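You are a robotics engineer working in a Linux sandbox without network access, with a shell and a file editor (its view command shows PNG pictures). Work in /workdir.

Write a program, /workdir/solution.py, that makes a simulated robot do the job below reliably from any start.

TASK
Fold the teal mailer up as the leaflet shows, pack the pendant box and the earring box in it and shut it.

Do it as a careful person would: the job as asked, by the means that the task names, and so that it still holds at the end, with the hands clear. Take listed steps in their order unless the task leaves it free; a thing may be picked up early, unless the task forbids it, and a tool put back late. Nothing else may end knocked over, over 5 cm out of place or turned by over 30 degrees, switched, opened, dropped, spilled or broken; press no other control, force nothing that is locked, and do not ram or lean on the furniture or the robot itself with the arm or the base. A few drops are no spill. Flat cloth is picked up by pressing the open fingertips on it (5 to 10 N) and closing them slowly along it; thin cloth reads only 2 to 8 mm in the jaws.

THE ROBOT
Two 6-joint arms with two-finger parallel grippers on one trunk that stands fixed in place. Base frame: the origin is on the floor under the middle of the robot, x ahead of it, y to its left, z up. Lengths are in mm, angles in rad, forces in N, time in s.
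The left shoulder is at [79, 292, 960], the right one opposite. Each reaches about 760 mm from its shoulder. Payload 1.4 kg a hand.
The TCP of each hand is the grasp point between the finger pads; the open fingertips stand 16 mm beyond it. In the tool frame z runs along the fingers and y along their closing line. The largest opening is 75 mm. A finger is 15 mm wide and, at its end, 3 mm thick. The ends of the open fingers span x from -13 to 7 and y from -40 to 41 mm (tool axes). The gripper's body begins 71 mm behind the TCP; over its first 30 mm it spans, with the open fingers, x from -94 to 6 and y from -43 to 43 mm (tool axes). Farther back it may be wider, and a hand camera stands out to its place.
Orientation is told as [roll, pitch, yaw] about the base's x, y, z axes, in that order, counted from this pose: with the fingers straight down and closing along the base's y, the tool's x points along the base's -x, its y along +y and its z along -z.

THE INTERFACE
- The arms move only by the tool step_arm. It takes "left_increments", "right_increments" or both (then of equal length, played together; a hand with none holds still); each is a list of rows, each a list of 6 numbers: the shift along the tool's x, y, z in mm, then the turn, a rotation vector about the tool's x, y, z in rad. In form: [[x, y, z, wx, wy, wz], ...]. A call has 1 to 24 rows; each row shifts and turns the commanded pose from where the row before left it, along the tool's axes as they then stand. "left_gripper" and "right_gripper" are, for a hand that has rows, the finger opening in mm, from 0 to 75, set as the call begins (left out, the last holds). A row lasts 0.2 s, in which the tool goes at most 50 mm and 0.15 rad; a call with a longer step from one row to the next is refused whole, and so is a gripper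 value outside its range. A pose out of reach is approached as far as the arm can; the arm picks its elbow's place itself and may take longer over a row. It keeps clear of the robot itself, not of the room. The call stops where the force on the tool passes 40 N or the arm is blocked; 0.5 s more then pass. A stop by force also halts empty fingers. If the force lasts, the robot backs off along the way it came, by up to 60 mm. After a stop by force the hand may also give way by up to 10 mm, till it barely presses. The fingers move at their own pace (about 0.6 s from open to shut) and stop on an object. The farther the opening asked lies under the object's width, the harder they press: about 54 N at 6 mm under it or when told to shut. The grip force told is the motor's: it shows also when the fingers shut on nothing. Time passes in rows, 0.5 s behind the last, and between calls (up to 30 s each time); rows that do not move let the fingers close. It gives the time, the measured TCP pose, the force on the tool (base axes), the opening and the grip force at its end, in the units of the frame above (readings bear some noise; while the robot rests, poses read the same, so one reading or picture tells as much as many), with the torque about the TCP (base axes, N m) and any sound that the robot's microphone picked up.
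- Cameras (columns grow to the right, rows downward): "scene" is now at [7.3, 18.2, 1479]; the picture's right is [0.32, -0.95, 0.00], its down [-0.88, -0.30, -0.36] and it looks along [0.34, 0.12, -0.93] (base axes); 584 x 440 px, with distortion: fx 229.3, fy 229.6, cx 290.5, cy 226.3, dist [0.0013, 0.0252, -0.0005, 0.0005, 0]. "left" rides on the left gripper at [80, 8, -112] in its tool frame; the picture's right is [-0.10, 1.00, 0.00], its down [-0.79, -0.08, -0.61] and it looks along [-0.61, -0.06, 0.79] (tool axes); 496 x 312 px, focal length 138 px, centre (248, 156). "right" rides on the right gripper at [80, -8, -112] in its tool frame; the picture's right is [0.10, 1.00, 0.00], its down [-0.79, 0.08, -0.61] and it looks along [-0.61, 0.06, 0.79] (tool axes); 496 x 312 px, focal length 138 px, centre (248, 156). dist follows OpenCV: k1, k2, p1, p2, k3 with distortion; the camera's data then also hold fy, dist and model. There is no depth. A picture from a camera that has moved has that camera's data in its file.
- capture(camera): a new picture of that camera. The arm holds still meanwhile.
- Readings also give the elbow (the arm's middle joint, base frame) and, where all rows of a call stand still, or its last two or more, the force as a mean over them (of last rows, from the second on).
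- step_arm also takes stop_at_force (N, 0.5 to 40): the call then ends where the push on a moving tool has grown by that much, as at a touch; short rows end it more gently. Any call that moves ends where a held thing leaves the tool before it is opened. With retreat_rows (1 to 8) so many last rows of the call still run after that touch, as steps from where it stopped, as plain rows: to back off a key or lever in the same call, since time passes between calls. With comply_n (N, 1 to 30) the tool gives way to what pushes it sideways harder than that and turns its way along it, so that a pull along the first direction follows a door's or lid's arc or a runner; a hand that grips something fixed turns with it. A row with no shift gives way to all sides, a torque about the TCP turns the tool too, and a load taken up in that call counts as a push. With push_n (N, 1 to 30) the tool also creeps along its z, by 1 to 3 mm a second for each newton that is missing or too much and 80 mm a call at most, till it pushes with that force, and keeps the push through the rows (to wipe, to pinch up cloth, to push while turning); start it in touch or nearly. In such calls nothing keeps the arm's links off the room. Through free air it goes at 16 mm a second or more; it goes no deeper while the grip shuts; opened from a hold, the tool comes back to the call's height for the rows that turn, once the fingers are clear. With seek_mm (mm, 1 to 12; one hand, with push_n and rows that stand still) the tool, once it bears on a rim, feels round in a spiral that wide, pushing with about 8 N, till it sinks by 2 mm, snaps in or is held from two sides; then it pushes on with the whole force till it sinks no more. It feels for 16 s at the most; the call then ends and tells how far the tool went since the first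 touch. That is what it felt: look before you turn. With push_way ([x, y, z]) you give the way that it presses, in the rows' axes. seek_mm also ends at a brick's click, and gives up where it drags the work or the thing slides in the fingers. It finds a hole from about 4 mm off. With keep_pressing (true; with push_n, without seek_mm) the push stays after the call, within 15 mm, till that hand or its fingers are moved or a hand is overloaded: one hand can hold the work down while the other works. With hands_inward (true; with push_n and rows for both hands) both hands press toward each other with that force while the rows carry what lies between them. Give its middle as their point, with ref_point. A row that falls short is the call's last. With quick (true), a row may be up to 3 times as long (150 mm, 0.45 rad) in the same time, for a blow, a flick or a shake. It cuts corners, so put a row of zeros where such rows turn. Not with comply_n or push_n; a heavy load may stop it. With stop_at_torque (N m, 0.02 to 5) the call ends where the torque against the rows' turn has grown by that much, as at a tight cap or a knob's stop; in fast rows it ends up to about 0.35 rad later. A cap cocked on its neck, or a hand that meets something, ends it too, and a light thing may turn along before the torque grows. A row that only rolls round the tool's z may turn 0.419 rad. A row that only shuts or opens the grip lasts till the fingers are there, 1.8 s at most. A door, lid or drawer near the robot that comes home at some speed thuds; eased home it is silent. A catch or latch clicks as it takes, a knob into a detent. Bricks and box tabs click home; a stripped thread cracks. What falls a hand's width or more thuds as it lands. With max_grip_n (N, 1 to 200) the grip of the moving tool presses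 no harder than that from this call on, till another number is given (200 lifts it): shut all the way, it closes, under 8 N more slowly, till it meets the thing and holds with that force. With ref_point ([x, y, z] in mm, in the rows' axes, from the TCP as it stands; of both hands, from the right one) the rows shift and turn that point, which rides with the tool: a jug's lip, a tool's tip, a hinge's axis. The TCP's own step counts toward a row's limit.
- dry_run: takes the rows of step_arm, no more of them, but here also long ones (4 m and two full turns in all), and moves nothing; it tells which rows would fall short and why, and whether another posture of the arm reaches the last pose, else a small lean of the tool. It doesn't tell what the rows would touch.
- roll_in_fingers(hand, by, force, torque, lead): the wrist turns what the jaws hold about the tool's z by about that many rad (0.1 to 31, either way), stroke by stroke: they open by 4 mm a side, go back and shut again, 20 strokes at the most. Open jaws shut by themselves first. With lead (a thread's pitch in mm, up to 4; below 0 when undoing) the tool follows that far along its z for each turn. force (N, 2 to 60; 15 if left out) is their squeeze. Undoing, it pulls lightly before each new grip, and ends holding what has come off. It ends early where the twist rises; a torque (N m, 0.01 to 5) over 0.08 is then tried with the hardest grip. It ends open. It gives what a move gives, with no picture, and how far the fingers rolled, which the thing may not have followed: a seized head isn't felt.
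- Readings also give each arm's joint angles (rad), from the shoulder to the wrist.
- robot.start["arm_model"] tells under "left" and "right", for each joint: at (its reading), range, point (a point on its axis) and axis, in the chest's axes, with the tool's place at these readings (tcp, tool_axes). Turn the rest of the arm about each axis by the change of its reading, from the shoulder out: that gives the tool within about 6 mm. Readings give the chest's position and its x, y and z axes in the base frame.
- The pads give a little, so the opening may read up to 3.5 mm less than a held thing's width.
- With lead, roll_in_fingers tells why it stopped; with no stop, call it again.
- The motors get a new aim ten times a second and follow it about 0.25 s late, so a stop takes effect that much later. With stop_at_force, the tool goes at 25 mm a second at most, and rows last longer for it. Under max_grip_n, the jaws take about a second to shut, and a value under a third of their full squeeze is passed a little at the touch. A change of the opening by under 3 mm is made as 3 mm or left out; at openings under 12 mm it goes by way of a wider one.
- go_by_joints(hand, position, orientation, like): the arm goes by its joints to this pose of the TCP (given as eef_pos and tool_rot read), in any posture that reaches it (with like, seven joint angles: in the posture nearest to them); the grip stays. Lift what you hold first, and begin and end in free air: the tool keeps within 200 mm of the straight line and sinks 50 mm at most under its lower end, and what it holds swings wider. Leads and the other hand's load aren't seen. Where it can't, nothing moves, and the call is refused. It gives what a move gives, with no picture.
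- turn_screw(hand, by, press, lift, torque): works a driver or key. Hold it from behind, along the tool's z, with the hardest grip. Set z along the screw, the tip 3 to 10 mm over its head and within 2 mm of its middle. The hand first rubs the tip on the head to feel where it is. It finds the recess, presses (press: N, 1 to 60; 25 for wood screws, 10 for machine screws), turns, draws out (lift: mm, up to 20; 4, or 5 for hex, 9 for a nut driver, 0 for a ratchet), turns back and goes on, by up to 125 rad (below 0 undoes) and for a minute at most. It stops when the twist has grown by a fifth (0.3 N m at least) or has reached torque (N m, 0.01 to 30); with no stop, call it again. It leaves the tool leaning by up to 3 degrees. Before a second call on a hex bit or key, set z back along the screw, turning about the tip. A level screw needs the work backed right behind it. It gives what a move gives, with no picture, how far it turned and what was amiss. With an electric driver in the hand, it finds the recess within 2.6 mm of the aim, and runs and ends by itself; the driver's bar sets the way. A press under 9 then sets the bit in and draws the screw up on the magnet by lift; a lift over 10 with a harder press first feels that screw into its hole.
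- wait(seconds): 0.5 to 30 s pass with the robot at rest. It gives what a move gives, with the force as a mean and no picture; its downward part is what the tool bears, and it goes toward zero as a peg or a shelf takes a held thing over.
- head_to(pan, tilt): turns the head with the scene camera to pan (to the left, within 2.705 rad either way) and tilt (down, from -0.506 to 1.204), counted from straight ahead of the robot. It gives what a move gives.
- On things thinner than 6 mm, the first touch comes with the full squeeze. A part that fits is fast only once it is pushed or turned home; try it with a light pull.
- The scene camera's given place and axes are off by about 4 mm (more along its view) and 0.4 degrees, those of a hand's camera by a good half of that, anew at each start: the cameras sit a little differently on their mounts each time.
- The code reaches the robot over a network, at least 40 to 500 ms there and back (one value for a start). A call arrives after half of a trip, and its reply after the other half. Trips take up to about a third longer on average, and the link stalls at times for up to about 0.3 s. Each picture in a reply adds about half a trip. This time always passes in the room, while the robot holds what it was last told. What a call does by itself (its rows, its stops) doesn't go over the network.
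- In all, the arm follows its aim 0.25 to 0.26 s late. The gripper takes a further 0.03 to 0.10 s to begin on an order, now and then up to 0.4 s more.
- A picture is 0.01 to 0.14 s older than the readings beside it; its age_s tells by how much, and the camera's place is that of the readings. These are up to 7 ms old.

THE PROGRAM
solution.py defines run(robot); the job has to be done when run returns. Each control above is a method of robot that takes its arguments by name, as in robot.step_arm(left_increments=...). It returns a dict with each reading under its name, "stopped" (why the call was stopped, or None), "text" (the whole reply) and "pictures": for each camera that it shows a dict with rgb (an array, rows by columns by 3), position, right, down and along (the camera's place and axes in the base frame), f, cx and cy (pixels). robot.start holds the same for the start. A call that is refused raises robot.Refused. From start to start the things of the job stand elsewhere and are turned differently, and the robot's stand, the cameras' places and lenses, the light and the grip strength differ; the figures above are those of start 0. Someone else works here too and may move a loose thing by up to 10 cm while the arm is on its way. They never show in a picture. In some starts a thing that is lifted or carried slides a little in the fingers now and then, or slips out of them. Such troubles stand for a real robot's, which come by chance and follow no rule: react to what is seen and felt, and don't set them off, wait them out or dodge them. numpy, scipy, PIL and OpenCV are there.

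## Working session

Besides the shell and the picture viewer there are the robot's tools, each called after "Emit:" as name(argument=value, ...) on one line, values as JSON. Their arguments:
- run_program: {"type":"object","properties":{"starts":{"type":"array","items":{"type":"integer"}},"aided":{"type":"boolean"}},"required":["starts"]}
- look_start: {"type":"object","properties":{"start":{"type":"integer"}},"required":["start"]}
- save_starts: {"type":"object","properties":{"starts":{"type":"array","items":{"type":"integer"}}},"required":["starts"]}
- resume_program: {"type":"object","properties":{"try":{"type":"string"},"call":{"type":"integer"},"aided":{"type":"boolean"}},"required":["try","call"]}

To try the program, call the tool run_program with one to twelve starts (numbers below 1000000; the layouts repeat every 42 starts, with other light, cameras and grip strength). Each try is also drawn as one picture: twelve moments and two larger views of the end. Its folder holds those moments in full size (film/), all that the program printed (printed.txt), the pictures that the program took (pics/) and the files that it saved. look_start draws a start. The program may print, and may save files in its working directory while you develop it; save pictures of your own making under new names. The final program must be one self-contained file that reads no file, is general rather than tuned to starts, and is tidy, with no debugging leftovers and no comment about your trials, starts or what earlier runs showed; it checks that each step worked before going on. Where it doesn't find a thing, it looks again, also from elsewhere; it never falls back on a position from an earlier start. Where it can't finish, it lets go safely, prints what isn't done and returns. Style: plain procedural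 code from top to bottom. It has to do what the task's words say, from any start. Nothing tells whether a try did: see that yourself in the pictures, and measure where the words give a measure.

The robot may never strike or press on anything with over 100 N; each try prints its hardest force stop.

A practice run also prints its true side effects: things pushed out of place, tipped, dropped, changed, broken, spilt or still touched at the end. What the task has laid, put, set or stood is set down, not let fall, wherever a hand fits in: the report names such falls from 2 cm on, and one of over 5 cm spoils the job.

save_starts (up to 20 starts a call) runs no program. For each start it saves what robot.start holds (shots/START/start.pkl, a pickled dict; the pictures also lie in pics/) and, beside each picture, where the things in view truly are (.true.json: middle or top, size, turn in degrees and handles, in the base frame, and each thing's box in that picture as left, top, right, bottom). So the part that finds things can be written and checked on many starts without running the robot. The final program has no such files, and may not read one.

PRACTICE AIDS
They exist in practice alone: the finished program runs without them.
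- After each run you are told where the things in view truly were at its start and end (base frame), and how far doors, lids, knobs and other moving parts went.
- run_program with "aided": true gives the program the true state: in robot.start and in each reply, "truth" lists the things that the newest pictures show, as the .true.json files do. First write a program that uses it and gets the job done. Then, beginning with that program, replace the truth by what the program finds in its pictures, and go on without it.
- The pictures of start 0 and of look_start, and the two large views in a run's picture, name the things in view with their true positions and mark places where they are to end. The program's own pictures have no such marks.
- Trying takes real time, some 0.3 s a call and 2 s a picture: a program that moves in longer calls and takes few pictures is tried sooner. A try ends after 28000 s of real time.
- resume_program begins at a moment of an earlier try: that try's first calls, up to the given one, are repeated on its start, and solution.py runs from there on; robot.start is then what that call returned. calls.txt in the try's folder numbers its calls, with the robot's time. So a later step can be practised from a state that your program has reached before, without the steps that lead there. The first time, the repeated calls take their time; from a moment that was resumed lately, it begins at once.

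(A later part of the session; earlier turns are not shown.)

```bash
cd /workdir && cat main.py dev.py
```

```text
from pack import *


# ---------------------------------------------------------------- the job

FLAT_PLACE, TRAY_PLACE = (395, 45, -69), (420, 45, -78)  # where both hands get at the flat blank, and at the tray


class Unfinished(Exception):
    """A part of the job that could not be done."""


def begin(robot):
    S.clear()
    S.update(robot=robot, x=np.r_[380, 70, -45, np.zeros(SIZE - 3)], P=np.diag(DOUBT ** 2), edge=np.array([1.0, 0, 0]),
             things={}, load={}, carried={}, hold={}, lost=set(), seat={})
    note(robot.start)
    S['aim'], S['sent'] = dict(S['q']), dict(S['q'])
    S['trail'], S['bias'] = ({hand: np.zeros(6) for hand in HANDS} for _ in range(2))
    S['goal'] = {hand: (where(hand), np.zeros(6)) for hand in HANDS}
    S['opening'] = {hand: 75.0 for hand in HANDS}


def survey():
    """Find the flat blank and what stands round it, and learn where the hands and their cameras truly are."""
    views = []
    for yaw, y in ((-40, 280), (30, 280), (0, 200), (-70, 330)):
        for hand in HANDS:
            travel(hand, pose(stance(yaw * SIDE[hand]), [320, y * SIDE[hand], 1040]), 75)
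        views += pictures()
        if len(views) > 3:
            S['x'] = locate(views, np.r_[380, 70, -45, np.zeros(SIZE - 3)], np.array([260, 300, 180]))
            S['x'] = fit(views, S['x'], S['P'] + np.diag(WANDER ** 2))[0]
            if find_room(views):
                break
    seen = {hand: [] for hand in HANDS}
    for k, spot in enumerate((60, 0, 90)):
        for hand in HANDS:
            seen[hand].append(overlook(hand, apply(mailer(), [-SIDE[hand] * spot, 30 * SIDE[hand], 0]), 170 - 35 * k, seen[hand]))
        close = pictures()
        for view in close[:2] if k == 0 else ():
            part, S['x'][part], S['P'][np.ix_(part, part)] = seat_camera(view)
        estimate(close)
        report(())
    S['x'][PLAY] = 0
    find_room(views)
    S['surveyed'] = S['matched'].sum() > 0.5 * S['seen'].sum() and all(name in S['things'] for name in ITEMS)


def free_place(target):
    """The place nearest to target at which the mailer lies on the table, clear of other things."""
    def judge(figures):
        shapes = shape(dict(zip(('x', 'y', 'yaw'), figures.T)))
        pins = inland(apply(mailer(figures), [(125, 0, 0), (-125, 0, 0), (0, -30, 0)])).min(1)
        return np.minimum(card_room(shapes), 14) + np.minimum(pins - 40, 0) - 0.2 * np.linalg.norm((figures - target) * [1.3, 1, 5], axis=1)

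    return search(np.subtract(target, (70, 90, 15)), np.add(target, (70, 90, 15)), judge, 300, 5, target)[0]


def bring_to(target, within=25):
    """Slide the mailer to a good place for the work to come, unless it lies near enough. Tells whether it was slid."""
    place = free_place(target)
    far = np.linalg.norm((S['x'][:3] - place) * [1, 0.6, 3]) > within
    if far:
        slide(place)
    return far


def work(hand, make_job, place):
    """Do a fold; where the hands cannot get at it, slide the mailer to this place first."""
    if not fold(hand, make_job, 0) and not bring_to(place) and not fold(hand, make_job, 18):
        raise Trouble('the hands cannot get at the ' + make_job()['panel'])


def lift(name, place):
    mark, hand, figures = max((plan_lever(hand, name) for hand in HANDS), key=lambda plan: plan[0])
    debug('plan lever', name, mark)
    if mark > 6 or not bring_to(place, 15):
        if mark < -15:
            raise Trouble('no hand can get at the ' + name)
        lever(name, hand, figures)


def raise_front():
    if angle('front wall') < 13:
        lift('front wall', FLAT_PLACE)
    else:
        work('right', front_job, FLAT_PLACE)


def raise_back():
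    if angle('back wall') > 30:
        work('left', back_job, FLAT_PLACE)
    elif angle('left lid wing') < 13 and angle('back wall') < 12:
        lift('left lid wing', FLAT_PLACE)
    else:
        work('left', scoop_job, FLAT_PLACE)


def raise_side(side):
    if angle(side + ' outer wall') < 12 and raised(side + ' inner wall') < 11:
        lift(side + ' inner wall', TRAY_PLACE)
    else:
        work(side, lambda: side_job(side), TRAY_PLACE)


def roll_side(side):
    """Roll a side wall over the ears; first set right what has sprung back."""
    if angle(side + ' outer wall') < 36:
        return raise_side(side)
    for wall in ('back wall', 'front wall'):
        if angle(wall) < 80 and not rolled(other(side)):
            work(side, lambda: upright_job(wall, side), TRAY_PLACE)
    work(side, lambda: bite_job(side), TRAY_PLACE)


def shut_lid():
    if angle('tuck flap') < 25:
        work('left', tuck_job, TRAY_PLACE)
    else:
        work('right', shut_job, TRAY_PLACE)


def back_off(hand):
    """Take a hand off whatever it touches, wherever it has stopped."""
    S['hold'].pop(hand, None)
    T, width = where(hand), S['reply'][hand + '_width']
    if hand not in S['load'] and S['reply'][hand + '_grasp_force'] > 4 and width > 1.5:
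        move(hand, T, grip=min(width + 16, 75), max_grip_n=200, rest=1)
    if np.linalg.norm((T - home(hand))[:3, 3]) > 25:
        move(hand, shift(0, 0, 45) @ T if hand in S['load'] else shift(0, 0, 15) @ T @ shift(0, 0, -35), speed=12)


def recover():
    """After a mishap, take the hands off and see anew how things stand."""
    lost = [name for name, (hand, _) in S['carried'].items() if abs(S['reply'][hand + '_width'] - 2 * ITEMS[name][1] - 1) > 7]
    for name in lost:
        release(name)
    for hand in sorted(HANDS, key=lambda hand: hand in S['hold']):
        back_off(hand)
    look()
    for hand in HANDS:
        if hand not in S['load']:
            overlook(hand, apply(mailer(), [-60 * SIDE[hand], 30, 40]), 170)
    look(*S['working'])
    for name in lost:
        seek(name, S['things'][name][0][:2, 3], 150)


def stage(what, done, step, tries, enough=None):
    """Repeat a step till it has done its work."""
    for _ in range(tries):
        if done():
            return
        try:
            if S.pop('upset', False):
                recover()
            if not done():
                step()
        except (Trouble, S['robot'].Refused) as trouble:
            print('While trying to %s: %s.' % (what, trouble))
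            S['upset'] = True
    if not (enough or done)():
        raise Unfinished(what)


def set_crease(name, least, step, tries=4, enough=None):
    S['working'] = [name]
    stage('fold the ' + name, lambda: raised(name) >= least, step, tries, lambda: raised(name) >= (enough or least))


def fold_tray():
    S['working'] = []
    stage('slide the blank within reach', lambda: S.get('placed'), lambda: S.update(placed=not bring_to(FLAT_PLACE)), 3, lambda: True)
    for name in ('right inner wall', 'left inner wall', 'left lid wing'):
        set_crease(name, 13, lambda: lift(name, FLAT_PLACE), 8, 10)
    set_crease('front wall', 82, raise_front, 12, 76)
    set_crease('back wall', 82, raise_back, 9, 76)
    stage('flatten the lid wing', lambda: angle('left lid wing') < 6, lambda: work('left', flatten_job, FLAT_PLACE), 3, lambda: True)
    stage('slide the tray within reach', lambda: S.get('turned'), lambda: S.update(turned=not bring_to(TRAY_PLACE)), 3, lambda: True)
    for name in ('left back ear', 'left front ear', 'right back ear', 'right front ear'):
        set_crease(name, 78, lambda: work(name.split()[0], lambda: ear_job(name), TRAY_PLACE), 5, 68)
    for side in HANDS:
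        S['working'] = [side + ' outer wall']
        stage('roll the %s wall' % side, lambda: rolled(side), lambda: roll_side(side), 9)


def pack_boxes():
    def find_both():
        for name in ITEMS:
            seek(name, S['things'][name][0][:2, 3], 70)
        S['found'] = True

    S['working'] = []
    stage('find the boxes', lambda: S.get('found'), find_both, 3)
    stage('pack the boxes', lambda: not S['carried'] and all(map(in_tray, ITEMS)), pack_step, 14)
    for name in ITEMS:
        del S['things'][name]


def shut_mailer():
    for side in ('right', 'left'):
        set_crease(side + ' lid wing', 80, lambda: work(side, lambda: wing_job(side), TRAY_PLACE), 5, 72)
    S['working'] = ['lid', 'tuck flap']
    stage('shut the lid', lambda: angle('lid') > 85, shut_lid, 8)


def run(robot):
    begin(robot)
    try:
        S['working'] = []
        stage('find the mailer and the boxes', lambda: S.get('surveyed'), survey, 3)
        fold_tray()
        pack_boxes()
        shut_mailer()
        print('The mailer is folded, packed and shut.')
    except Unfinished as what:
        print('Not done: could not %s, nor go on to the steps after it.' % what)
    for hand in HANDS:
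        park(hand)
from main import *
import sys, pickle, os, time
np.set_printoptions(precision=1, suppress=True, linewidth=200)
FAKE = os.environ.get('FAKE')
def debug(*a): print('%6.1f' % S['reply']['clock'], *[round(x, 1) if isinstance(x, float) else x for x in a])
def described(T):
    T = inv(mailer()) @ T; u = -T[:3, 2]; lean = np.degrees(np.arccos(np.clip(u[2], -1, 1))); to = np.degrees(np.arctan2(u[1], u[0]))
    R = turn(2, to) @ turn(1, -lean) @ turn(2, -to) @ T
    return '(%.0f %.0f %.0f|y%.0f l%.0f>%.0f)' % (*T[:3, 3], np.degrees(np.arctan2(-R[1, 0], -R[0, 0])), lean, to)
def short(n): return ''.join(w[0] for w in n.split())
def changes():
    "what has truly changed since it was last told"
    out = []
    for n in NAMES[1:]:
        t = S['true'].get('teal mailer ' + n)
        if t and abs(t['now'] - S['told'].get(n, 0)) >= 1.5: S['told'][n] = t['now']; out.append('%s %.0f' % (short(n), t['now']))
    m = S['true'].get('teal mailer')
    if m:
        p = np.array([*m['centre'], m['yaw'], m['tilt']])
        if np.abs(p - S['told'].get('at', 0)).max() >= 2: S['told']['at'] = p; out.append('at %d,%d,%d,%d t%d' % tuple(p))
    return ' '.join(out)
def report(loose):
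    if FAKE or not S['true']: return
    bad = ['%s %.0f(%.0f)' % (short(n), angle(n), S['fresh']['teal mailer ' + n]['now']) for n in NAMES[1:] if 'teal mailer ' + n in S['fresh'] and abs(angle(n) - S['fresh']['teal mailer ' + n]['now']) > 4]
    m = S['true'].get('teal mailer'); c = changes()
    d = S['x'][:3] - [*m['centre'][:2], m['yaw']] if m else S['x'][:3] * 0
    moved = np.abs(d - S.get('offset', 99)).max() > 2.5
    if moved: S['offset'] = d
    if bad or c or moved or S['matched'].sum() < .65 * S['seen'].sum(): debug('  look %d/%d' % (S['matched'].sum(), S['seen'].sum()), c, 'off %s' % d if moved else '', 'WRONG ' + ' '.join(bad) if bad else '')
    S['log'].append(dict(tag='estimate', loose=loose, x=S['x'].copy(), P=S['P'].copy()))
    for n in NAMES[1:] if S.get('cheat') else ():
        t = S['fresh'].get('teal mailer ' + n)
        if t and abs(angle(n) - t['now']) > 6: S['x'][SLOT[n]] = t['now']
    S['fresh'] = {}
def true_things():
    T = S['true']
    for n, key in (('order board', 'board'), ('mailer leaflet', 'leaflet'), ('pendant box', 'pendant box'), ('earring box', 'earring box')):
        if n in T: S['things'][key] = shift(*T[n]['centre']) @ turn(2, T[n]['yaw']), np.array(T[n]['size']) / 2
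    if 'mailer leaflet' in T:
        t = T['mailer leaflet']
        S['things']['leaflet'] = shift(*t['centre']) @ turn(2, t['yaw']) @ turn(0, 54) @ shift(0, 0, -58), np.array([210, 164, 60.])
    if 'order board' not in T and 'pendant box' in T and 'earring box' in T and 'board' not in S['things']:
        a, b = np.array(T['pendant box']['centre']), np.array(T['earring box']['centre'])
        S['things']['board'] = shift(*(a + b)[:2] / 2, 746) @ turn(2, np.degrees(np.arctan2(*(a - b)[1::-1]))), np.array([100, 60, 6.])
def peek(hand, name, tell=True):
    if FAKE: S['true'].setdefault('teal mailer ' + name, {'now': 0})
    if FAKE or not S['true']: return
    S['fresh'] = {}; S['robot'].capture(camera=hand)
    if 'teal mailer ' + name not in S['fresh']: S['robot'].capture(camera='scene')
    if 'teal mailer ' + name not in S['fresh']: S['robot'].capture(camera=other(hand))
    c = tell and changes()
    if c: print('         peek', c)
    S['fresh'] = {}
class Counted:
    def __init__(s, r): s.r = r
    def __getattr__(s, k):
        v = getattr(s.r, k)
        if k in ('start', 'Refused'): return v
        def call(**a):
            S['calls'] += 1
            r = v(**a)
            if FAKE: return r
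            with open('texts.txt', 'a') as f: print('##', S['calls'], k, {n: len(x) if 'increm' in n else x for n, x in a.items()}, '\n' + r['text'], file=f)
            for l in r['text'].split('\n'):
                if any(w in l.lower() for w in ('click', 'sound', 'thud')): debug('SOUND', l)
            if k == 'capture':
                new = {t['name']: t for t in r.get('truth') or []}; S['true'].update(new); S['fresh'].update(new)
                S['log'].append(dict(tag='pic', cam=a['camera'], pic=r['pictures'][a['camera']], truth=r.get('truth'), q=dict(S['q']), x=S['x'].copy(), seat=dict(S['seat']), r={k: v for k, v in S['reply'].items() if k != 'pictures'}))
            return r
        return call
def item_truth(name):
    t = S['fresh'].get(name)
    return t and (t['centre'], t['yaw'], t['tilt'])
if FAKE:
    def look(*loose, by=None, otherwise=None): pass
    def survey():
        m = S['true']['teal mailer']; S['x'][:3] = *m['centre'][:2], m['yaw']; true_things(); S['surveyed'] = True
        import pickle; c = pickle.load(open('/workdir/corners.pkl', 'rb'))[int(FAKE) % 42]
        corner = lying_at(np.array(c), 0); S['edge'] = np.r_[corner[:2, 1], corner[:2, 1] @ c[:2]]; S['things']['wall'] = corner @ shift(300), np.array([300, 2000, 2000])
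    def spotted(views, name, near, reach): return True
    def find_board(*a): pass
    def pictures(*a): return []
begin0, stage0, run0 = begin, stage, run
def begin(robot):
    if not FAKE: sys.stdout = open('out.txt', 'w', buffering=1)
    if 'STATE' in globals(): return resume(robot)
    begin0(Counted(robot))
    S.update(calls=0, log=[], told={}, fresh={}, passed=set())
    S['true'] = {t['name']: t for t in robot.start.get('truth') or []}
def checkpoint(name=''):
    "the state, to be embedded for resume_program"
    state = {k: v for k, v in S.items() if k not in ('robot', 'log')}
    state['reply'] = {k: v for k, v in S['reply'].items() if k not in ('pictures', 'truth')}
    if not FAKE: pickle.dump(state, open('state_%d.pkl' % S['calls'], 'wb'))
    debug('==', S['calls'], name)
def stage(what, done, step, tries, enough=None):
    def marked():
        checkpoint(what); step()
    key = what + str(S.get('rolled', ''))
    if key not in S['passed']: stage0(what, done, marked, tries, enough)
    S['passed'].add(key)
    if what == 'roll the left wall': S['passed'].discard('fold the left lid wing')
def resume(robot):
    import base64
    S.update(pickle.loads(base64.b64decode(STATE)), robot=Counted(robot), log=[])
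    if FAKE:
        robot.G = globals(); robot.T = {h: forward(h, S['sent'][h]) for h in HANDS}; robot.w = dict(S['opening']); note(robot.reply())
    elif 'left_eef_pos' in robot.start: note(robot.start)
def run(robot):
    t = time.time()
    try: run0(robot)
    except Exception:
        import traceback; traceback.print_exc(file=sys.stdout)
    if S['true'] and not FAKE: S['told'] = {}; look()
    debug('END real %d cpu %d' % (time.time() - t, time.process_time()))
    if not FAKE: pickle.dump(S['log'], open('log.pkl', 'wb'))
```

```bash
cd /workdir && cat kin.py model.py
```

```text
import re

import numpy as np
import cv2
from scipy.spatial.transform import Rotation

HANDS = ('left', 'right')
TABLE = 740.0
S = {}


# ---------------------------------------------------------------- geometry

def turn(axis, degrees):
    """Rotation about a coordinate axis as 4x4; degrees may be an array."""
    a = np.radians(np.asarray(degrees, float))
    i, j = (axis + 1) % 3, (axis + 2) % 3
    T = np.zeros(a.shape + (4, 4)) + np.eye(4)
    T[..., i, i] = T[..., j, j] = np.cos(a)
    T[..., j, i] = np.sin(a)
    T[..., i, j] = -np.sin(a)
    return T


def shift(x, y=0.0, z=0.0):
    x, y, z = np.broadcast_arrays(x, y, z)
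    T = np.zeros(x.shape + (4, 4)) + np.eye(4)
    T[..., 0, 3], T[..., 1, 3], T[..., 2, 3] = x, y, z
    return T


def pose(R, p):
    R, p = np.asarray(R, float), np.asarray(p, float)
    T = np.zeros(np.broadcast_shapes(R.shape[:-2], p.shape[:-1]) + (4, 4)) + np.eye(4)
    T[..., :3, :3] = R[..., :3, :3]
    T[..., :3, 3] = p
    return T


def inv(T):
    R = np.swapaxes(T[..., :3, :3], -1, -2)
    return pose(R, -(R @ T[..., :3, 3:])[..., 0])


def apply(T, points):
    points = np.asarray(points, float)
    if points.ndim == 1:
        return T[..., :3, :3] @ points + T[..., :3, 3]
    return points @ np.swapaxes(T[..., :3, :3], -1, -2) + T[..., None, :3, 3]


def twist(v):
    """Pose from a shift (mm) and a rotation vector (rad)."""
    return pose(cv2.Rodrigues(np.array(v[3:6], float))[0], v[:3])


def untwist(T):
    return np.r_[T[:3, 3], Rotation.from_matrix(T[:3, :3]).as_rotvec()]


def unit(v):
    v = np.asarray(v, float)
    return v / (np.linalg.norm(v, axis=-1, keepdims=True) + 1e-12)


# ---------------------------------------------------------------- arms

DOWN = np.diag([-1.0, 1, -1, 1])
SIDE = {'left': 1, 'right': -1}
LOW = np.array([-148, -88, 41, -88, -88, -118.0])  # a straighter elbow lets the hand lag behind its readings
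HIGH = np.array([148, 118, 175, 88, 88, 118.0])
TOOL = shift(44, 0, 166.3)


def links(hand, q):
    """Frames of the six links for joint angles in degrees; the last one is the TCP."""
    T = shift(60, 300 * SIDE[hand], 960) @ turn(2, q[..., 0])
    frames = [T]
    for k, offset, axis in ((1, (20, 0, 0), 1), (2, (0, 0, 264), 1), (3, (-60, 0, 245), 1), (4, (0, 0, 74), 0)):
        T = T @ shift(*offset) @ turn(axis, q[..., k])
        frames.append(T)
    return np.stack(frames + [T @ turn(2, q[..., 5]) @ TOOL], -3)


def forward(hand, q):
    return links(hand, q)[..., 5, :, :]


def inverse(hand, T):
    """Joint angles for TCP poses; a pose out of reach gives a stretched elbow beyond its limit."""
    wrist = (T @ inv(TOOL))[..., :3, 3] - [60, 300 * SIDE[hand], 960]
    q0 = np.arctan2(wrist[..., 1], wrist[..., 0])
    R = turn(2, -np.degrees(q0)) @ T
    pitch = np.arctan2(R[..., 0, 2], R[..., 2, 2]) % (2 * np.pi)
    r = np.hypot(wrist[..., 0], wrist[..., 1]) - 20 - 74 * np.sin(pitch)
    z = wrist[..., 2] - 74 * np.cos(pitch)
    fore = np.hypot(60, 245)
    bend = np.arccos(np.clip((r * r + z * z - 264 ** 2 - fore ** 2) / (2 * 264 * fore), -1, 1))
    q1 = np.arctan2(r, z) - np.arctan2(fore * np.sin(bend), 264 + fore * np.cos(bend))
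    q2 = np.where(bend > 0.1, bend + np.arctan2(60, 245), -1.0)
    q4 = -np.arcsin(np.clip(R[..., 1, 2], -1, 1))
    return np.degrees(np.stack([q0, q1, q2, pitch - q1 - q2, q4, np.arctan2(R[..., 1, 0], R[..., 1, 1])], -1))


def jacobian(hand, q, point):
    """Motion and turn, per rad of each joint, of a point that rides with the hand: (..., 6, 6)."""
    F = links(hand, q)
    axes = np.stack([F[..., k, :3, a] for k, a in enumerate((2, 1, 1, 1, 0, 2))], -2)
    return np.concatenate([np.cross(axes, point[..., None, :] - F[..., :3, 3][..., [0, 1, 2, 3, 4, 4], :]), axes], -1)


def reading(reply, hand):
    R = Rotation.from_euler('xyz', reply[hand + '_tool_rot']).as_matrix()
    return pose(R, reply[hand + '_eef_pos']) @ DOWN
from kin import *


# ---------------------------------------------------------------- the mailer
# Mailer frame: origin on the table under the middle of the base, x to the right, y toward the lid.

def blank():
    """Each panel: parent, a point of its crease, its outward direction and its outline, all as it lies flat."""
    def both(half):
        return half + [(-x, y) for x, y in half[::-1]]

    panels = {
        'base': (None, (0, 0), 0, both([(93.3, -51.5), (93.3, 51.5)])),
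        'front wall': ('base', (0, -51.5), -90, both([(90, -114), (90, -51.5)])),
        'back wall': ('base', (0, 51.5), 90, both([(90, 51.5), (90, 114.4)])),
        'lid': ('back wall', (0, 114.4), 90, both([(82, 114.4), (82, 214)])),
        'tuck flap': ('lid', (0, 214), 90, both([(77, 214), (77, 252), (72, 265), (59, 270)]))}
    ear = [(90, 54), (137, 54), (137, 97.5), (112, 112), (90, 112)]
    for side, s in (('left ', -1), ('right ', 1)):
        for name, parent, point, outline in (
                ('front ear', 'front wall', (90, -83), [(x, -y) for x, y in ear[::-1]]),
                ('back ear', 'back wall', (90, 83), ear),
                ('outer wall', 'base', (93.3, 0), [(93.3, -52), (156.3, -52), (156.3, 52), (93.3, 52)]),
                ('wall top', side + 'outer wall', (156.3, 0), [(156.3, -48.5), (163.3, -48.5), (163.3, 48.5), (156.3, 48.5)]),
                ('inner wall', side + 'wall top', (163.3, 0), [(163.3, -48.5), (224, -45.5), (224, 45.5), (163.3, 48.5)]),
                ('lid wing', 'lid', (82, 165), [(82, 115.5), (100, 122), (120, 138), (136, 159), (136, 186), (82, 205)])):
            panels[side + name] = (parent, (s * point[0], point[1]), 90 - 90 * s, [(s * x, y) for x, y in outline[::s]])
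    return panels


BLANK = blank()
NAMES = list(BLANK)
INDEX = {name: i for i, name in enumerate(NAMES)}
PARENT = [INDEX.get(BLANK[name][0], -1) for name in NAMES]
FLAT = np.array([shift(*BLANK[name][1]) @ turn(2, BLANK[name][2]) for name in NAMES])
OUTLINE = [apply(inv(FLAT[i]), [(x, y, 0) for x, y in BLANK[name][3]])[:, :2] for i, name in enumerate(NAMES)]
CARD = 1.5


def borders(outline):
    """The lines round a convex outline as (nx, ny, c), positive outside, padded to eight."""
    d = unit(np.roll(outline, -1, 0) - outline)
    n = np.c_[d[:, 1], -d[:, 0]]
    return np.resize(np.c_[n, -(n * outline).sum(1)], (8, 3))


BORDER = np.array([borders(outline) for outline in OUTLINE])

# The estimate S['x']: the mailer's place, its creases, how it is raised off the table,
# for each arm the joints' offsets, a shift, the camera's seat and the joints' passing play, and the scene camera's seat.
SLOT = {name: i for i, name in enumerate(['x', 'y', 'yaw'] + NAMES[1:] + ['lift', 'tilt', 'roll'])}
ARM = {'left': 22, 'right': 43, 'scene': 64}
SIZE = 70


def angle(name):
    return S['x'][SLOT[name]]


def shape(changes=None):
    """The mailer as estimated, with some figures changed; lists of figures give a run of shapes."""
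    values = np.broadcast_arrays(0, *(changes or {}).values())
    x = S['x'][:22] + np.zeros(values[0].shape + (1,))
    for name, value in zip(changes or {}, values[1:]):
        x[..., SLOT[name]] = value
    return x


def mailer(x=None):
    x = S['x'] if x is None else x
    return shift(x[..., 0], x[..., 1], TABLE) @ turn(2, x[..., 2])


def panels(x):
    """Frames of all panels: x outward from the crease, y along it, z the way it folds."""
    x = np.asarray(x)
    lift, tilt, roll = np.moveaxis(x[..., 19:22], -1, 0)
    frames = [mailer(x) @ shift(0, 51.5, CARD + lift) @ turn(0, -tilt) @ turn(1, roll) @ shift(0, -51.5)]
    for i in range(1, len(NAMES)):
        frames.append(frames[PARENT[i]] @ inv(FLAT[PARENT[i]]) @ FLAT[i] @ turn(1, -x[..., 2 + i]))
    return np.stack(frames, -3)


def panel(name, x=None):
    return panels(shape() if x is None else x)[..., INDEX[name], :, :]


def depth_in(name, points):
    """How far points of a panel's plane lie inside its outline."""
    return -(points[..., :2] @ BORDER[INDEX[name], :, :2].T + BORDER[INDEX[name], :, 2]).max(-1)


def inland(points):
    """How far points lie inside the table's front edge."""
    return points[..., :2] @ S['edge'][:2] - S['edge'][2]


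RIM = [np.vstack([np.linspace(a, b, int(np.linalg.norm(b - a) / 18) + 1, endpoint=False) for a, b in zip(outline, np.roll(outline, -1, 0))])
       for outline in OUTLINE]


def box_distance(points, frame, half):
    d = np.abs(apply(inv(frame), points.reshape(-1, 3))) - half
    return (np.linalg.norm(np.maximum(d, 0), axis=1) + np.minimum(d.max(1), 0)).reshape(points.shape[:-1])


def plate_distance(points):
    return np.hypot(np.maximum(points[..., 0] - 172, 0), np.maximum(np.abs(points[..., 2] - 865) - 42, 0))


def card_points(frames):
    return np.concatenate([apply(frames[..., i, :, :], np.c_[rim, 0 * rim[:, 0]]) for i, rim in enumerate(RIM)], -2)


def card_room(shapes):
    """Free room round the mailer in each of these shapes; its base has to stay on the table."""
    points = card_points(panels(shapes))
    free = np.minimum(plate_distance(points).min(-1), inland(points[..., :len(RIM[0]), :]).min(-1))
    for frame, half in S['things'].values():
        free = np.minimum(free, box_distance(points, frame, half).min(-1))
    return free


def card_distance(frames, points):
    """Distance of points (..., K, n, 3) from each panel of the K shapes: (..., K, panel, n)."""
    local = apply(inv(frames).astype(np.float32), points[..., None, :, :]).astype(np.float32)
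    outside = (local[..., :2] @ np.swapaxes(BORDER[..., :2], 1, 2).astype(np.float32) + BORDER[:, None, :, 2].astype(np.float32)).max(-1)
    return np.hypot(np.maximum(outside, 0), local[..., 2]) - CARD


# ---------------------------------------------------------------- shapes of the robot
# Hand poses below are those of the fingertips' end, with the tool's axes.

TIP = 16.0
ARM_BALLS = np.array([
    [1, 0, 0, 264, 50], [2, 0, 0, 60, 40], [2, -18, 0, 118, 36], [2, -40, 0, 182, 38], [2, -60, 0, 245, 42],
    [2, -60, 16, 250, 42], [2, -60, -16, 250, 42], [3, 0, 0, 74, 34], [3, -38, 0, 74, 40], [3, 20, 0, 74, 40],
    [3, -35, 0, 35, 38], [4, 0, 0, 0, 34], [4, 0, 0, 35, 32]])


def hand_balls(opening):
    """Balls (x, y, z, radius) that fill the hand."""
    balls = []
    for h, width, count in ((1.5, 12, 3), (7, 17, 3), (13, 22, 3), (20, 28, 3), (28, 34, 3), (38, 41, 3), (50, 50, 3), (62, 60, 3), (74, 80, 4)):
        r = 1.25 + 0.115 * h
        for x in np.linspace(6 - r, 6 - width + r, count):
            balls += [(x, s * (opening / 2 + r), -h, r) for s in (-1, 1)]
    balls += [(x, y, -98, 15) for x in (-8, -32, -56, -80) for y in (-29, 0, 29)]
    return np.array(balls + [(-44, 0, -130, 32), (10, 0, -135, 12), (45, 0, -138, 12), (92, 0, -132, 24)])


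def calibrated(hand, q, x=None):
    """True link frames for joint readings q."""
    c = (S['x'] if x is None else x)[..., ARM[hand]:]
    return shift(*c[..., 6:9].T)[..., None, :, :] @ links(hand, q + c[..., :6] + c[..., 15:21])


def tip_pose(hand, q):
    return calibrated(hand, q)[..., 5, :, :] @ shift(0, 0, TIP)


def joints_for(hand, T):
    c = S['x'][ARM[hand]:]
    return inverse(hand, shift(*-c[6:9]) @ T @ shift(0, 0, -TIP)) - c[:6] - c[15:21]


def body(hand, q, opening, frames=calibrated):
    """Centres (..., n, 3) and radii of the balls of arm and hand, and how far each lies behind the fingertips."""
    F = frames(hand, q)
    G = F[..., ARM_BALLS[:, 0], :, :]
    arm = (G[..., :3, :3] @ ARM_BALLS[:, 1:4, None])[..., 0] + G[..., :3, 3]
    balls = np.vstack([hand_balls(opening), *S['load'].get(hand, [])])
    centres = np.concatenate([arm, apply(F[..., 5, :, :] @ shift(0, 0, TIP), balls[:, :3])], -2)
    return centres, np.r_[ARM_BALLS[:, 4], balls[:, 3]], np.r_[np.full(len(ARM_BALLS), 200), -balls[:, 2]]


def room(hand, q, opening, shapes=None, touching=()):
    """Least free room (mm) along joint paths (..., K, 6); the fingertips may be nearer to the panels that they are to touch."""
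    centres, radii, behind = body(hand, q, opening)
    near = np.maximum(0, 16 - 0.3 * behind) * bool(touching)
    slack = 0.3 * near - radii
    free = centres[..., 2] - TABLE + near - radii
    frames = panels(np.atleast_2d(shape() if shapes is None else shapes))
    free = np.minimum(free, (card_distance(frames, centres) + 0.7 * np.outer([name in touching for name in NAMES], near)).min(-2) + slack)
    for frame, half in S['things'].values():
        free = np.minimum(free, box_distance(centres, frame, half) + slack)
    free = np.minimum(free, np.where(np.arange(len(radii)) > 3, plate_distance(centres) - radii - 12, 99))
    limits = 2.5 * np.minimum(q - LOW, HIGH - q).min(-1)
    return np.minimum(free.min(-1), limits).min(-1)


def arm_gap(hand, q, other_q):
    """Free room between the two arms, less a margin for the robot's own guard."""
    def coarse(hand, q):
        centres, radii, behind = body(hand, q, S['opening'][hand], links)
        keep = (behind > 70) | (np.arange(len(behind)) % 5 == 0)
        return centres[..., keep, :], radii[keep]

    (a, ra), (b, rb) = coarse(hand, q), coarse(other(hand), other_q)
    d = (a * a).sum(-1)[..., :, None] + (b * b).sum(-1)[..., None, :] - 2 * a @ np.swapaxes(b, -1, -2)
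    return (np.sqrt(np.maximum(d, 0)) - ra[:, None] - rb).min((-1, -2)) - 25


def other(hand):
    return 'left' if hand == 'right' else 'right'
```

```bash
cd /workdir && cat motion.py things.py
```

```text
from model import *


# ---------------------------------------------------------------- moving

STIFFNESS = np.array([400, 400, 400, 10, 10, 10.0])
FRICTION = np.array([0.12, 0.22, 0.22, 0.55, 0.7, 0.55])  # degrees by which a moving joint trails its aim
RANDOM = np.random.default_rng(0)


class Trouble(Exception):
    """A step that could not be done."""


def note(reply):
    S['reply'] = reply
    S['clicked'] = S.get('clicked') or 'heard: click' in reply['text']
    S['q'] = {hand: inverse(hand, reading(reply, hand)) for hand in HANDS}
    return reply


def where(hand):
    return tip_pose(hand, S['q'][hand])


def sag(hand, q, load):
    """How far the soft joints have to be aimed past q for the hand to exert a load: force (N) and torque (N mm)."""
    J = jacobian(hand, q, apply(forward(hand, q), [0, 0, TIP]))
    return np.degrees(J @ load / 1000 / STIFFNESS)


def bearing(T, point, force):
    """The load of a force that acts at a point of the hand."""
    return np.r_[force, np.cross(T[:3, :3] @ point, force)]


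def drive(paths, speed=40, rest=0, grip=None, **options):
    """Play joint paths, one for each hand in paths, at so many mm a row."""
    paths = {hand: np.vstack([S['aim'][hand], path]) for hand, path in paths.items()}
    count = max(len(path) for path in paths.values())
    paths = {hand: path[np.minimum(np.arange(count), len(path) - 1)] for hand, path in paths.items()}
    fine = np.linspace(0, count - 1, 12 * (count - 1) + 1)
    need = np.zeros(len(fine) - 1)
    speed = np.interp(fine[1:], np.arange(1, count), np.resize(speed, count - 1))

    def at(path, t):
        return np.stack([np.interp(t, np.arange(count), path[:, j]) for j in range(6)], 1)

    for hand, path in paths.items():
        q = at(path, fine)
        T = forward(hand, q)
        step = inv(T[:-1]) @ T[1:]
        spin = Rotation.from_matrix(step[:, :3, :3]).magnitude()
        need = np.max([need, np.linalg.norm(step[:, :3, 3], axis=1) / speed, spin / np.minimum(0.115, speed / 150),
                       np.abs(np.diff(q, axis=0)).max(1) / 10], 0)
    clock = np.r_[0, np.cumsum(need + 1e-6)]
    t = np.interp(np.linspace(0, clock[-1], int(clock[-1]) + 2), clock, fine)
    t = np.r_[t, [count - 1] * rest]
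    aims = {hand: at(path, t) for hand, path in paths.items()}
    for hand in paths if grip is not None else ():
        options[hand + '_gripper'] = S['opening'][hand] = float(grip)
    sent = {hand: [S['sent'][hand]] for hand in paths}
    for hand, q in aims.items():
        for aim, step in zip(q[1:], np.diff(q, axis=0)):
            S['trail'][hand] = np.clip(S['trail'][hand] + 3 * step, -FRICTION, FRICTION)
            sent[hand].append(aim + S['trail'][hand] + S['bias'][hand])
    for first in range(0, len(t) - 1, 24):
        for hand, q in sent.items():
            T = forward(hand, np.array(q[first:first + 25]))
            options[hand + '_increments'] = [untwist(step).tolist() for step in inv(T[:-1]) @ T[1:]]
            S['aim'][hand], S['sent'][hand] = aims[hand][first:first + 25][-1], q[first:first + 25][-1]
        reply = note(S['robot'].step_arm(**options))
        short = re.search(r'(?:as far as the arm can:|stopped in) row (\d+)', reply['text'])
        if reply['stopped'] or short:
            row = first + (int(short[1]) if short else 1)
            rest = {hand: aims[hand][min(row, len(t) - 1):] if hand in aims else S['aim'][hand] for hand in HANDS}
            for hand in HANDS if reply['stopped'] else aims:
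                S['lost'].add(hand)
                S['aim'][hand] = S['sent'][hand] = S['q'][hand] if reply['stopped'] else sent[hand][row - 1]
            debug('stopped:', reply['stopped'], [l for l in reply['text'].split('\n') if 'reach' in l], reply['left_force'], reply['right_force'])
            if 'held thing' in str(reply['stopped']) and not S['load']:
                return drive(rest, speed.min())
            S['goal'].update({hand: (where(hand), np.zeros(6)) for hand in HANDS})
            raise Trouble('a hand met something' if reply['stopped'] else 'a pose was out of reach')


def recall(hand):
    """After a stop, tell a hand in free air anew where it is."""
    if hand in S['lost']:
        T = forward(hand, S['q'][hand])
        S['aim'][hand] = S['sent'][hand] = S['q'][hand]
        S['goal'][hand] = where(hand), np.zeros(6)
        note(S['robot'].go_by_joints(hand=hand, position=T[:3, 3].tolist(),
                                     orientation=Rotation.from_matrix((T @ DOWN)[:3, :3]).as_euler('xyz').tolist()))
        S['lost'].remove(hand)


def between(A, B, count):
    spin = untwist(inv(A) @ B)[3:]
    return np.array([pose(A @ twist([0, 0, 0, *spin * t]), A[:3, 3] + t * (B - A)[:3, 3]) for t in np.linspace(0, 1, count + 1)[1:]])


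def aim_along(hand, poses, forces=None):
    """Joint aims that take the fingertips straight through these poses, pressing with these forces."""
    poses = np.reshape(poses, (-1, 4, 4))
    loads = np.zeros((len(poses), 6))
    if forces is not None:
        loads[:, :np.shape(forces)[-1]] = forces
    last, last_force = S['goal'][hand]
    path = []
    for T, force in zip(poses, loads):
        for k, P in enumerate(between(last, T, 4)):
            q = joints_for(hand, P)
            path.append(np.clip(q + sag(hand, q, last_force + (force - last_force) * (k + 1) / 4), LOW + [1, 1, -12, 1, 1, 1], HIGH - 1))
        last, last_force = T, force
    S['goal'][hand] = last, last_force


def move(hand, poses, forces=None, **options):
    drive({hand: aim_along(hand, poses, forces)}, **options)


def settle(hand, goal, within=1.5, tries=2, **options):
    """Go to a pose in free air and learn what the joints fall short by."""
    move(hand, goal, speed=20, **options)
    for _ in range(tries):
        if np.linalg.norm((goal - where(hand))[:3, 3]) > within:
            S['bias'][hand] = np.clip(S['bias'][hand] + 0.6 * (S['aim'][hand] - S['q'][hand]), -2 * FRICTION - 0.2, 2 * FRICTION + 0.2)
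            move(hand, goal)


def route(hand, goal, opening):
    """A joint path to goal that keeps clear of everything: two trees are grown from its ends till they meet."""
    ends = np.clip([joints_for(hand, S['goal'][hand][0]), goal], LOW + 1, HIGH - 1)
    tips = tip_pose(hand, ends)

    def free(q):
        return np.minimum(room(hand, q[:, None], opening), arm_gap(hand, q, S['q'][other(hand)]))

    def line(a, b):
        return np.linspace(a, b, int(np.abs(b - a).max() / 1.5) + 3)[1:]

    def reach(a, b):
        """The part of the straight way from a to b that is clear, and whether that is all of it."""
        path = line(a, b)
        for first in range(0, len(path), 12):
            q = path[first:first + 12]
            gone = np.linalg.norm(tip_pose(hand, q)[:, None, :3, 3] - tips[:, :3, 3], axis=2)
            clear = free(q) > np.minimum((start_room - 2 + 0.15 * gone).min(1), 22)
            if not clear.all():
                return path[:max(first + clear.argmin() - 1, 0)], False
        return path, True

    def branch(tree, node):
        return branch(tree, tree[node][1]) + [tree[node][0]] if node else [tree[0][0]]

    start_room = free(ends)
    if start_room[1] < -8:
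        raise Trouble('no room for the %s hand at its goal' % hand)
    trees = [[(q, 0)] for q in ends]
    for attempt in range(1200):
        side = attempt % 2
        tree, far = trees[side], trees[1 - side]
        node = RANDOM.integers(len(tree))
        if attempt < 2:
            target = tree[0][0]
        elif RANDOM.random() < 0.7:
            T = tip_pose(hand, tree[node][0])
            target = joints_for(hand, shift(*RANDOM.normal([0, 0, 50], 45)) @ T @ shift(0, 0, -RANDOM.uniform(0, 80)))
        else:
            target = tree[node][0] + RANDOM.normal(0, 25, 6)
        grown = reach(tree[node][0], np.clip(target, LOW, HIGH))[0]
        if len(grown):
            tree.append((grown[-1], node))
            nearest = np.argmin([np.abs(q - grown[-1]).max() for q, _ in far])
            if reach(grown[-1], far[nearest][0])[1]:
                way = branch(tree, len(tree) - 1) + branch(far, nearest)[::-1]
                way = way[::-1] if side else way
                break
    else:
        raise Trouble('no free way for the %s hand' % hand)
    path = np.vstack([way[0]] + [line(a, b) for a, b in zip(way, way[1:])])
    for _ in range(40 * (attempt > 1)):
        i, j = sorted(RANDOM.integers(len(path), size=2))
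        if j > i + 4 and reach(path[i], path[j])[1]:
            path = np.vstack([path[:i + 1], line(path[i], path[j]), path[j + 1:]])
    return path


def travel(hand, goal, grip=None):
    opening = S['opening'][hand] if grip is None else grip
    recall(hand)
    S['x'][ARM[hand] + 15:ARM[hand] + 21] = 0
    path = route(hand, joints_for(hand, goal), opening)
    S['goal'][hand] = goal, np.zeros(6)
    drive({hand: path}, speed=np.clip(0.7 * room(hand, path[:, None], opening), 10, 40), grip=grip)


def stance(yaw, toward=0.0, lean=0.0):
    """A hand pointing down, its back toward yaw, its wrist leaning by lean toward that direction."""
    return turn(2, toward) @ turn(1, lean) @ turn(2, np.subtract(yaw, toward)) @ DOWN


def stances(count, lean=60):
    return stance(RANDOM.uniform(-180, 180, count), RANDOM.uniform(-180, 180, count), lean * np.sqrt(RANDOM.uniform(0, 1, count)))


def rate(hand, paths, opening, shapes=None, cost=0.0, beside=None, touching=NAMES):
    """Marks for candidate paths (N, K, 4, 4): free room in mm, less their cost. beside holds the other arm's joints meanwhile."""
    q = joints_for(hand, paths)
    inside = np.minimum(q - LOW, HIGH - q).min((1, 2))
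    cost = cost + np.maximum(np.abs(np.diff(q, axis=1)).max((1, 2), initial=0) - 60, 0) + 0.15 * np.maximum(56 - q[..., 2].min(1), 0)
    low = np.minimum(apply(paths, [[-87, -35, -98], [-87, 35, -98], [92, 0, -132]])[..., 2].min((1, 2)) - TABLE - 25, 0)
    good = np.argsort(0.2 * cost - np.minimum(2.5 * inside, 8) - low)[:450]
    parts = np.array_split(good, len(good) // 40 + 1)
    free = np.concatenate([room(hand, q[part], opening, shapes, touching) for part in parts])
    marks = np.full(len(paths), -9999.0)
    marks[good] = np.minimum(free, 14) + 0.03 * np.minimum(inside[good], 25) - cost[good] + 2 * np.minimum(free - 5, 0)
    if beside is not None:
        gap = np.concatenate([arm_gap(hand, q[part], beside).min(-1) for part in parts])
        marks[good] += 0.2 * np.minimum(gap - 35, 0) + 2 * np.minimum(gap - 12, 0)
    return marks


def search(low, high, judge, count=1500, rounds=8, seed=None):
    """The best figures between low and high, and their mark: good ones that differ are varied in the next round."""
    width = np.subtract(high, low) + 1e-9
    figures = RANDOM.uniform(low, high, (count, len(low)))
    if seed is not None:
        figures[0] = seed
    for k in range(rounds):
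        marks = judge(figures)
        best = []
        for n in np.argsort(-marks):
            if len(best) < 14 and all(np.abs((figures[n] - figures[best]) / width).max(1) > 0.3 * max(1 - 1.6 * k / rounds, 0)):
                best.append(n)
        parents = figures[np.resize(best, 140)]
        spread = 0.1 * 0.15 ** (k / rounds) * width * (RANDOM.random(parents.shape) < 0.6)
        figures, mark = np.clip(np.vstack([figures[best], parents + RANDOM.normal(0, 1, spread.shape) * spread]), low, high), marks[best[0]]
    return figures[0], mark
from vision import *


# ---------------------------------------------------------------- seeing the other things

ITEMS = {'pendant box': np.array([37.5, 26, 10]), 'earring box': np.array([24, 24, 9])}
BOARD = np.array([60, 100, 6])
LEAFLET = np.array([210, 164, 60])
SQUARE = np.vstack([np.c_[np.linspace(-0.85, 0.85, 6), -np.ones(6)] @ turn(2, -90 * k)[:2, :2] for k in range(4)])


def likeness(view, kind):
    """How much each pixel looks like this kind of thing, judged against the colour of the table's wood."""
    def bell(value, width):
        return np.exp(-(value / width) ** 2)

    tone = np.log(view['colour'] + 6) @ np.float32([[1, -0.5, 1 / 3], [0, 1, 1 / 3], [-1, -0.5, 1 / 3]])
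    wood = tone[(np.abs(tone - [0.65, 0, 5]) < [0.35, 0.1, 1]).all(2) & (view['open'] > 0.9)]
    warm, green, light = np.moveaxis(tone - (np.median(wood, 0) if len(wood) > 300 else np.float32([0.5, 0.04, 4.85])), 2, 0)
    if kind == 'table':
        return np.maximum(bell(warm, 0.2) * (light > -1), view['teal'])
    if kind == 'board':
        return bell(warm + 0.5, 0.22) * bell(green - 0.03, 0.15) * bell(light + 0.45, 0.5)
    if kind == 'leaflet':
        return np.maximum(bell(warm + 0.39, 0.2) * np.clip(light + 0.7, 0, 1), 0.4 * view['teal'])
    if kind == 'earring box':
        return np.clip(-green / 0.4, 0, 1) * np.minimum(np.exp(light + 0.5), 1)
    return bell(warm + 0.3, 0.2) * np.clip(light + 0.75, 0, 1.1)


def find_face(views, kind, half, frames, low, high, count=3000, rim=SQUARE):
    """The figures, between low and high, of the frame in which a rectangle stands out best in its colour, and by how much."""
    steps = np.array([0.03, 0.1, 0.25, 0.55])[:, None, None] * min(*half[:2], 150) * np.trunc(rim)
    points = np.concatenate([rim * half[:2] - steps, rim * half[:2] + steps]).reshape(-1, 2)
    points = np.c_[points, 0 * points[:, 0]]
    sights = [(view, camera_of(view), np.dstack([likeness(view, kind), view['open']]).astype(np.float32)) for view in views]

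    def judge(figures):
        F = frames(figures)
        marks, total = 0, 0
        for view, camera, image in sights:
            inside, outside = np.split(sample(image, project(view, camera, apply(F, points))), 2, axis=1)
            seen = inside[..., 1] * outside[..., 1]
            weight = (300 / np.linalg.norm(middle - camera[:3, 3])) ** (2 if kind in ITEMS else 0)
            marks, total = marks + weight * ((inside - outside)[..., 0] * seen).mean(1), total + weight
        return marks / total

    middle = frames(np.mean([low, high], 0)[None])[0, :3, 3]
    figures = search(low, high, judge, count, 6)[0]
    low, high = np.r_[figures[:2] - half[0], low[2:]], np.r_[figures[:2] + half[0], high[2:]]
    return search(low, high, judge, 600, 9, figures)


def lying_at(figures, height):
    return shift(figures[..., 0], figures[..., 1], TABLE + height) @ turn(2, figures[..., 2])


def find_room(views):
    """Find the table's front edge, the wall at its right end, the leaflet, and the board with the two boxes."""
    def tables(figures):
        return lying_at(figures, 0) @ shift(-600, 400)

    def sheets(figures):
        return corner @ shift(figures[..., 0], figures[..., 1]) @ turn(2, figures[..., 2]) @ turn(0, 54) @ shift(0, LEAFLET[1])

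    place, table = find_face(views, 'table', [600, 400], tables, [0, -800, -125], [950, -50, -15], rim=SQUARE[:12])
    corner = lying_at(place, 0)
    S['edge'] = np.r_[corner[:2, 1], corner[:2, 1] @ place[:2]]
    S['things']['wall'] = corner @ shift(300), np.array([300, 2000, 2000])
    place, leaflet = find_face(views, 'leaflet', LEAFLET, sheets, [-1100, 250, -40], [-200, 700, 40])
    S['things']['leaflet'] = sheets(place) @ shift(0, 0, 2 - LEAFLET[2]), LEAFLET
    marks = [table / 0.25, leaflet / 0.08, find_board(views, np.array([550, -100]), 450) / 0.12]
    marks += [find_item(views, name, S['things']['board'][0][:2, 3], 200, 0.08) / 0.08 for name in ITEMS]
    debug('room', corner[:2, 3], S['edge'], place, np.array(marks), *[(n, S['things'][n][0][:3, 3]) for n in S['things'] if n != 'wall'])
    return min(marks) > 1


def find_board(views, near, reach):
    place, mark = find_face(views, 'board', BOARD, lambda f: lying_at(f, 2 * BOARD[2]), [*(near - reach), -100], [*(near + reach), 100], 20 * reach)
    if mark > 0.12 or 'board' not in S['things']:
        S['things']['board'] = lying_at(place, BOARD[2]), BOARD
    return mark


def support(places):
    """How high above the table a thing rests at these places."""
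    points = np.c_[places[:, :2], np.full(len(places), TABLE + 1)]
    return np.maximum(2 * BOARD[2] * (box_distance(points, *S['things']['board']) < 1), 2 * CARD * (card_distance(panels(shape()), points)[0] < 1))


def find_item(views, name, near, reach, least):
    """Look for a box within reach of a place, and note where it lies if it stands out by at least so much."""
    half = ITEMS[name]

    def tops(figures):
        return lying_at(figures, support(figures) + 2 * half[2] + figures[:, 3])

    place, mark = find_face(views, name, half, tops, [*(near - reach), -100, -3], [*(near + reach), 100, 2], int(500 + reach ** 2 / 8))
    if mark > least:
        S['things'][name] = tops(place[None])[0] @ shift(0, 0, -half[2]), half
    return mark
```

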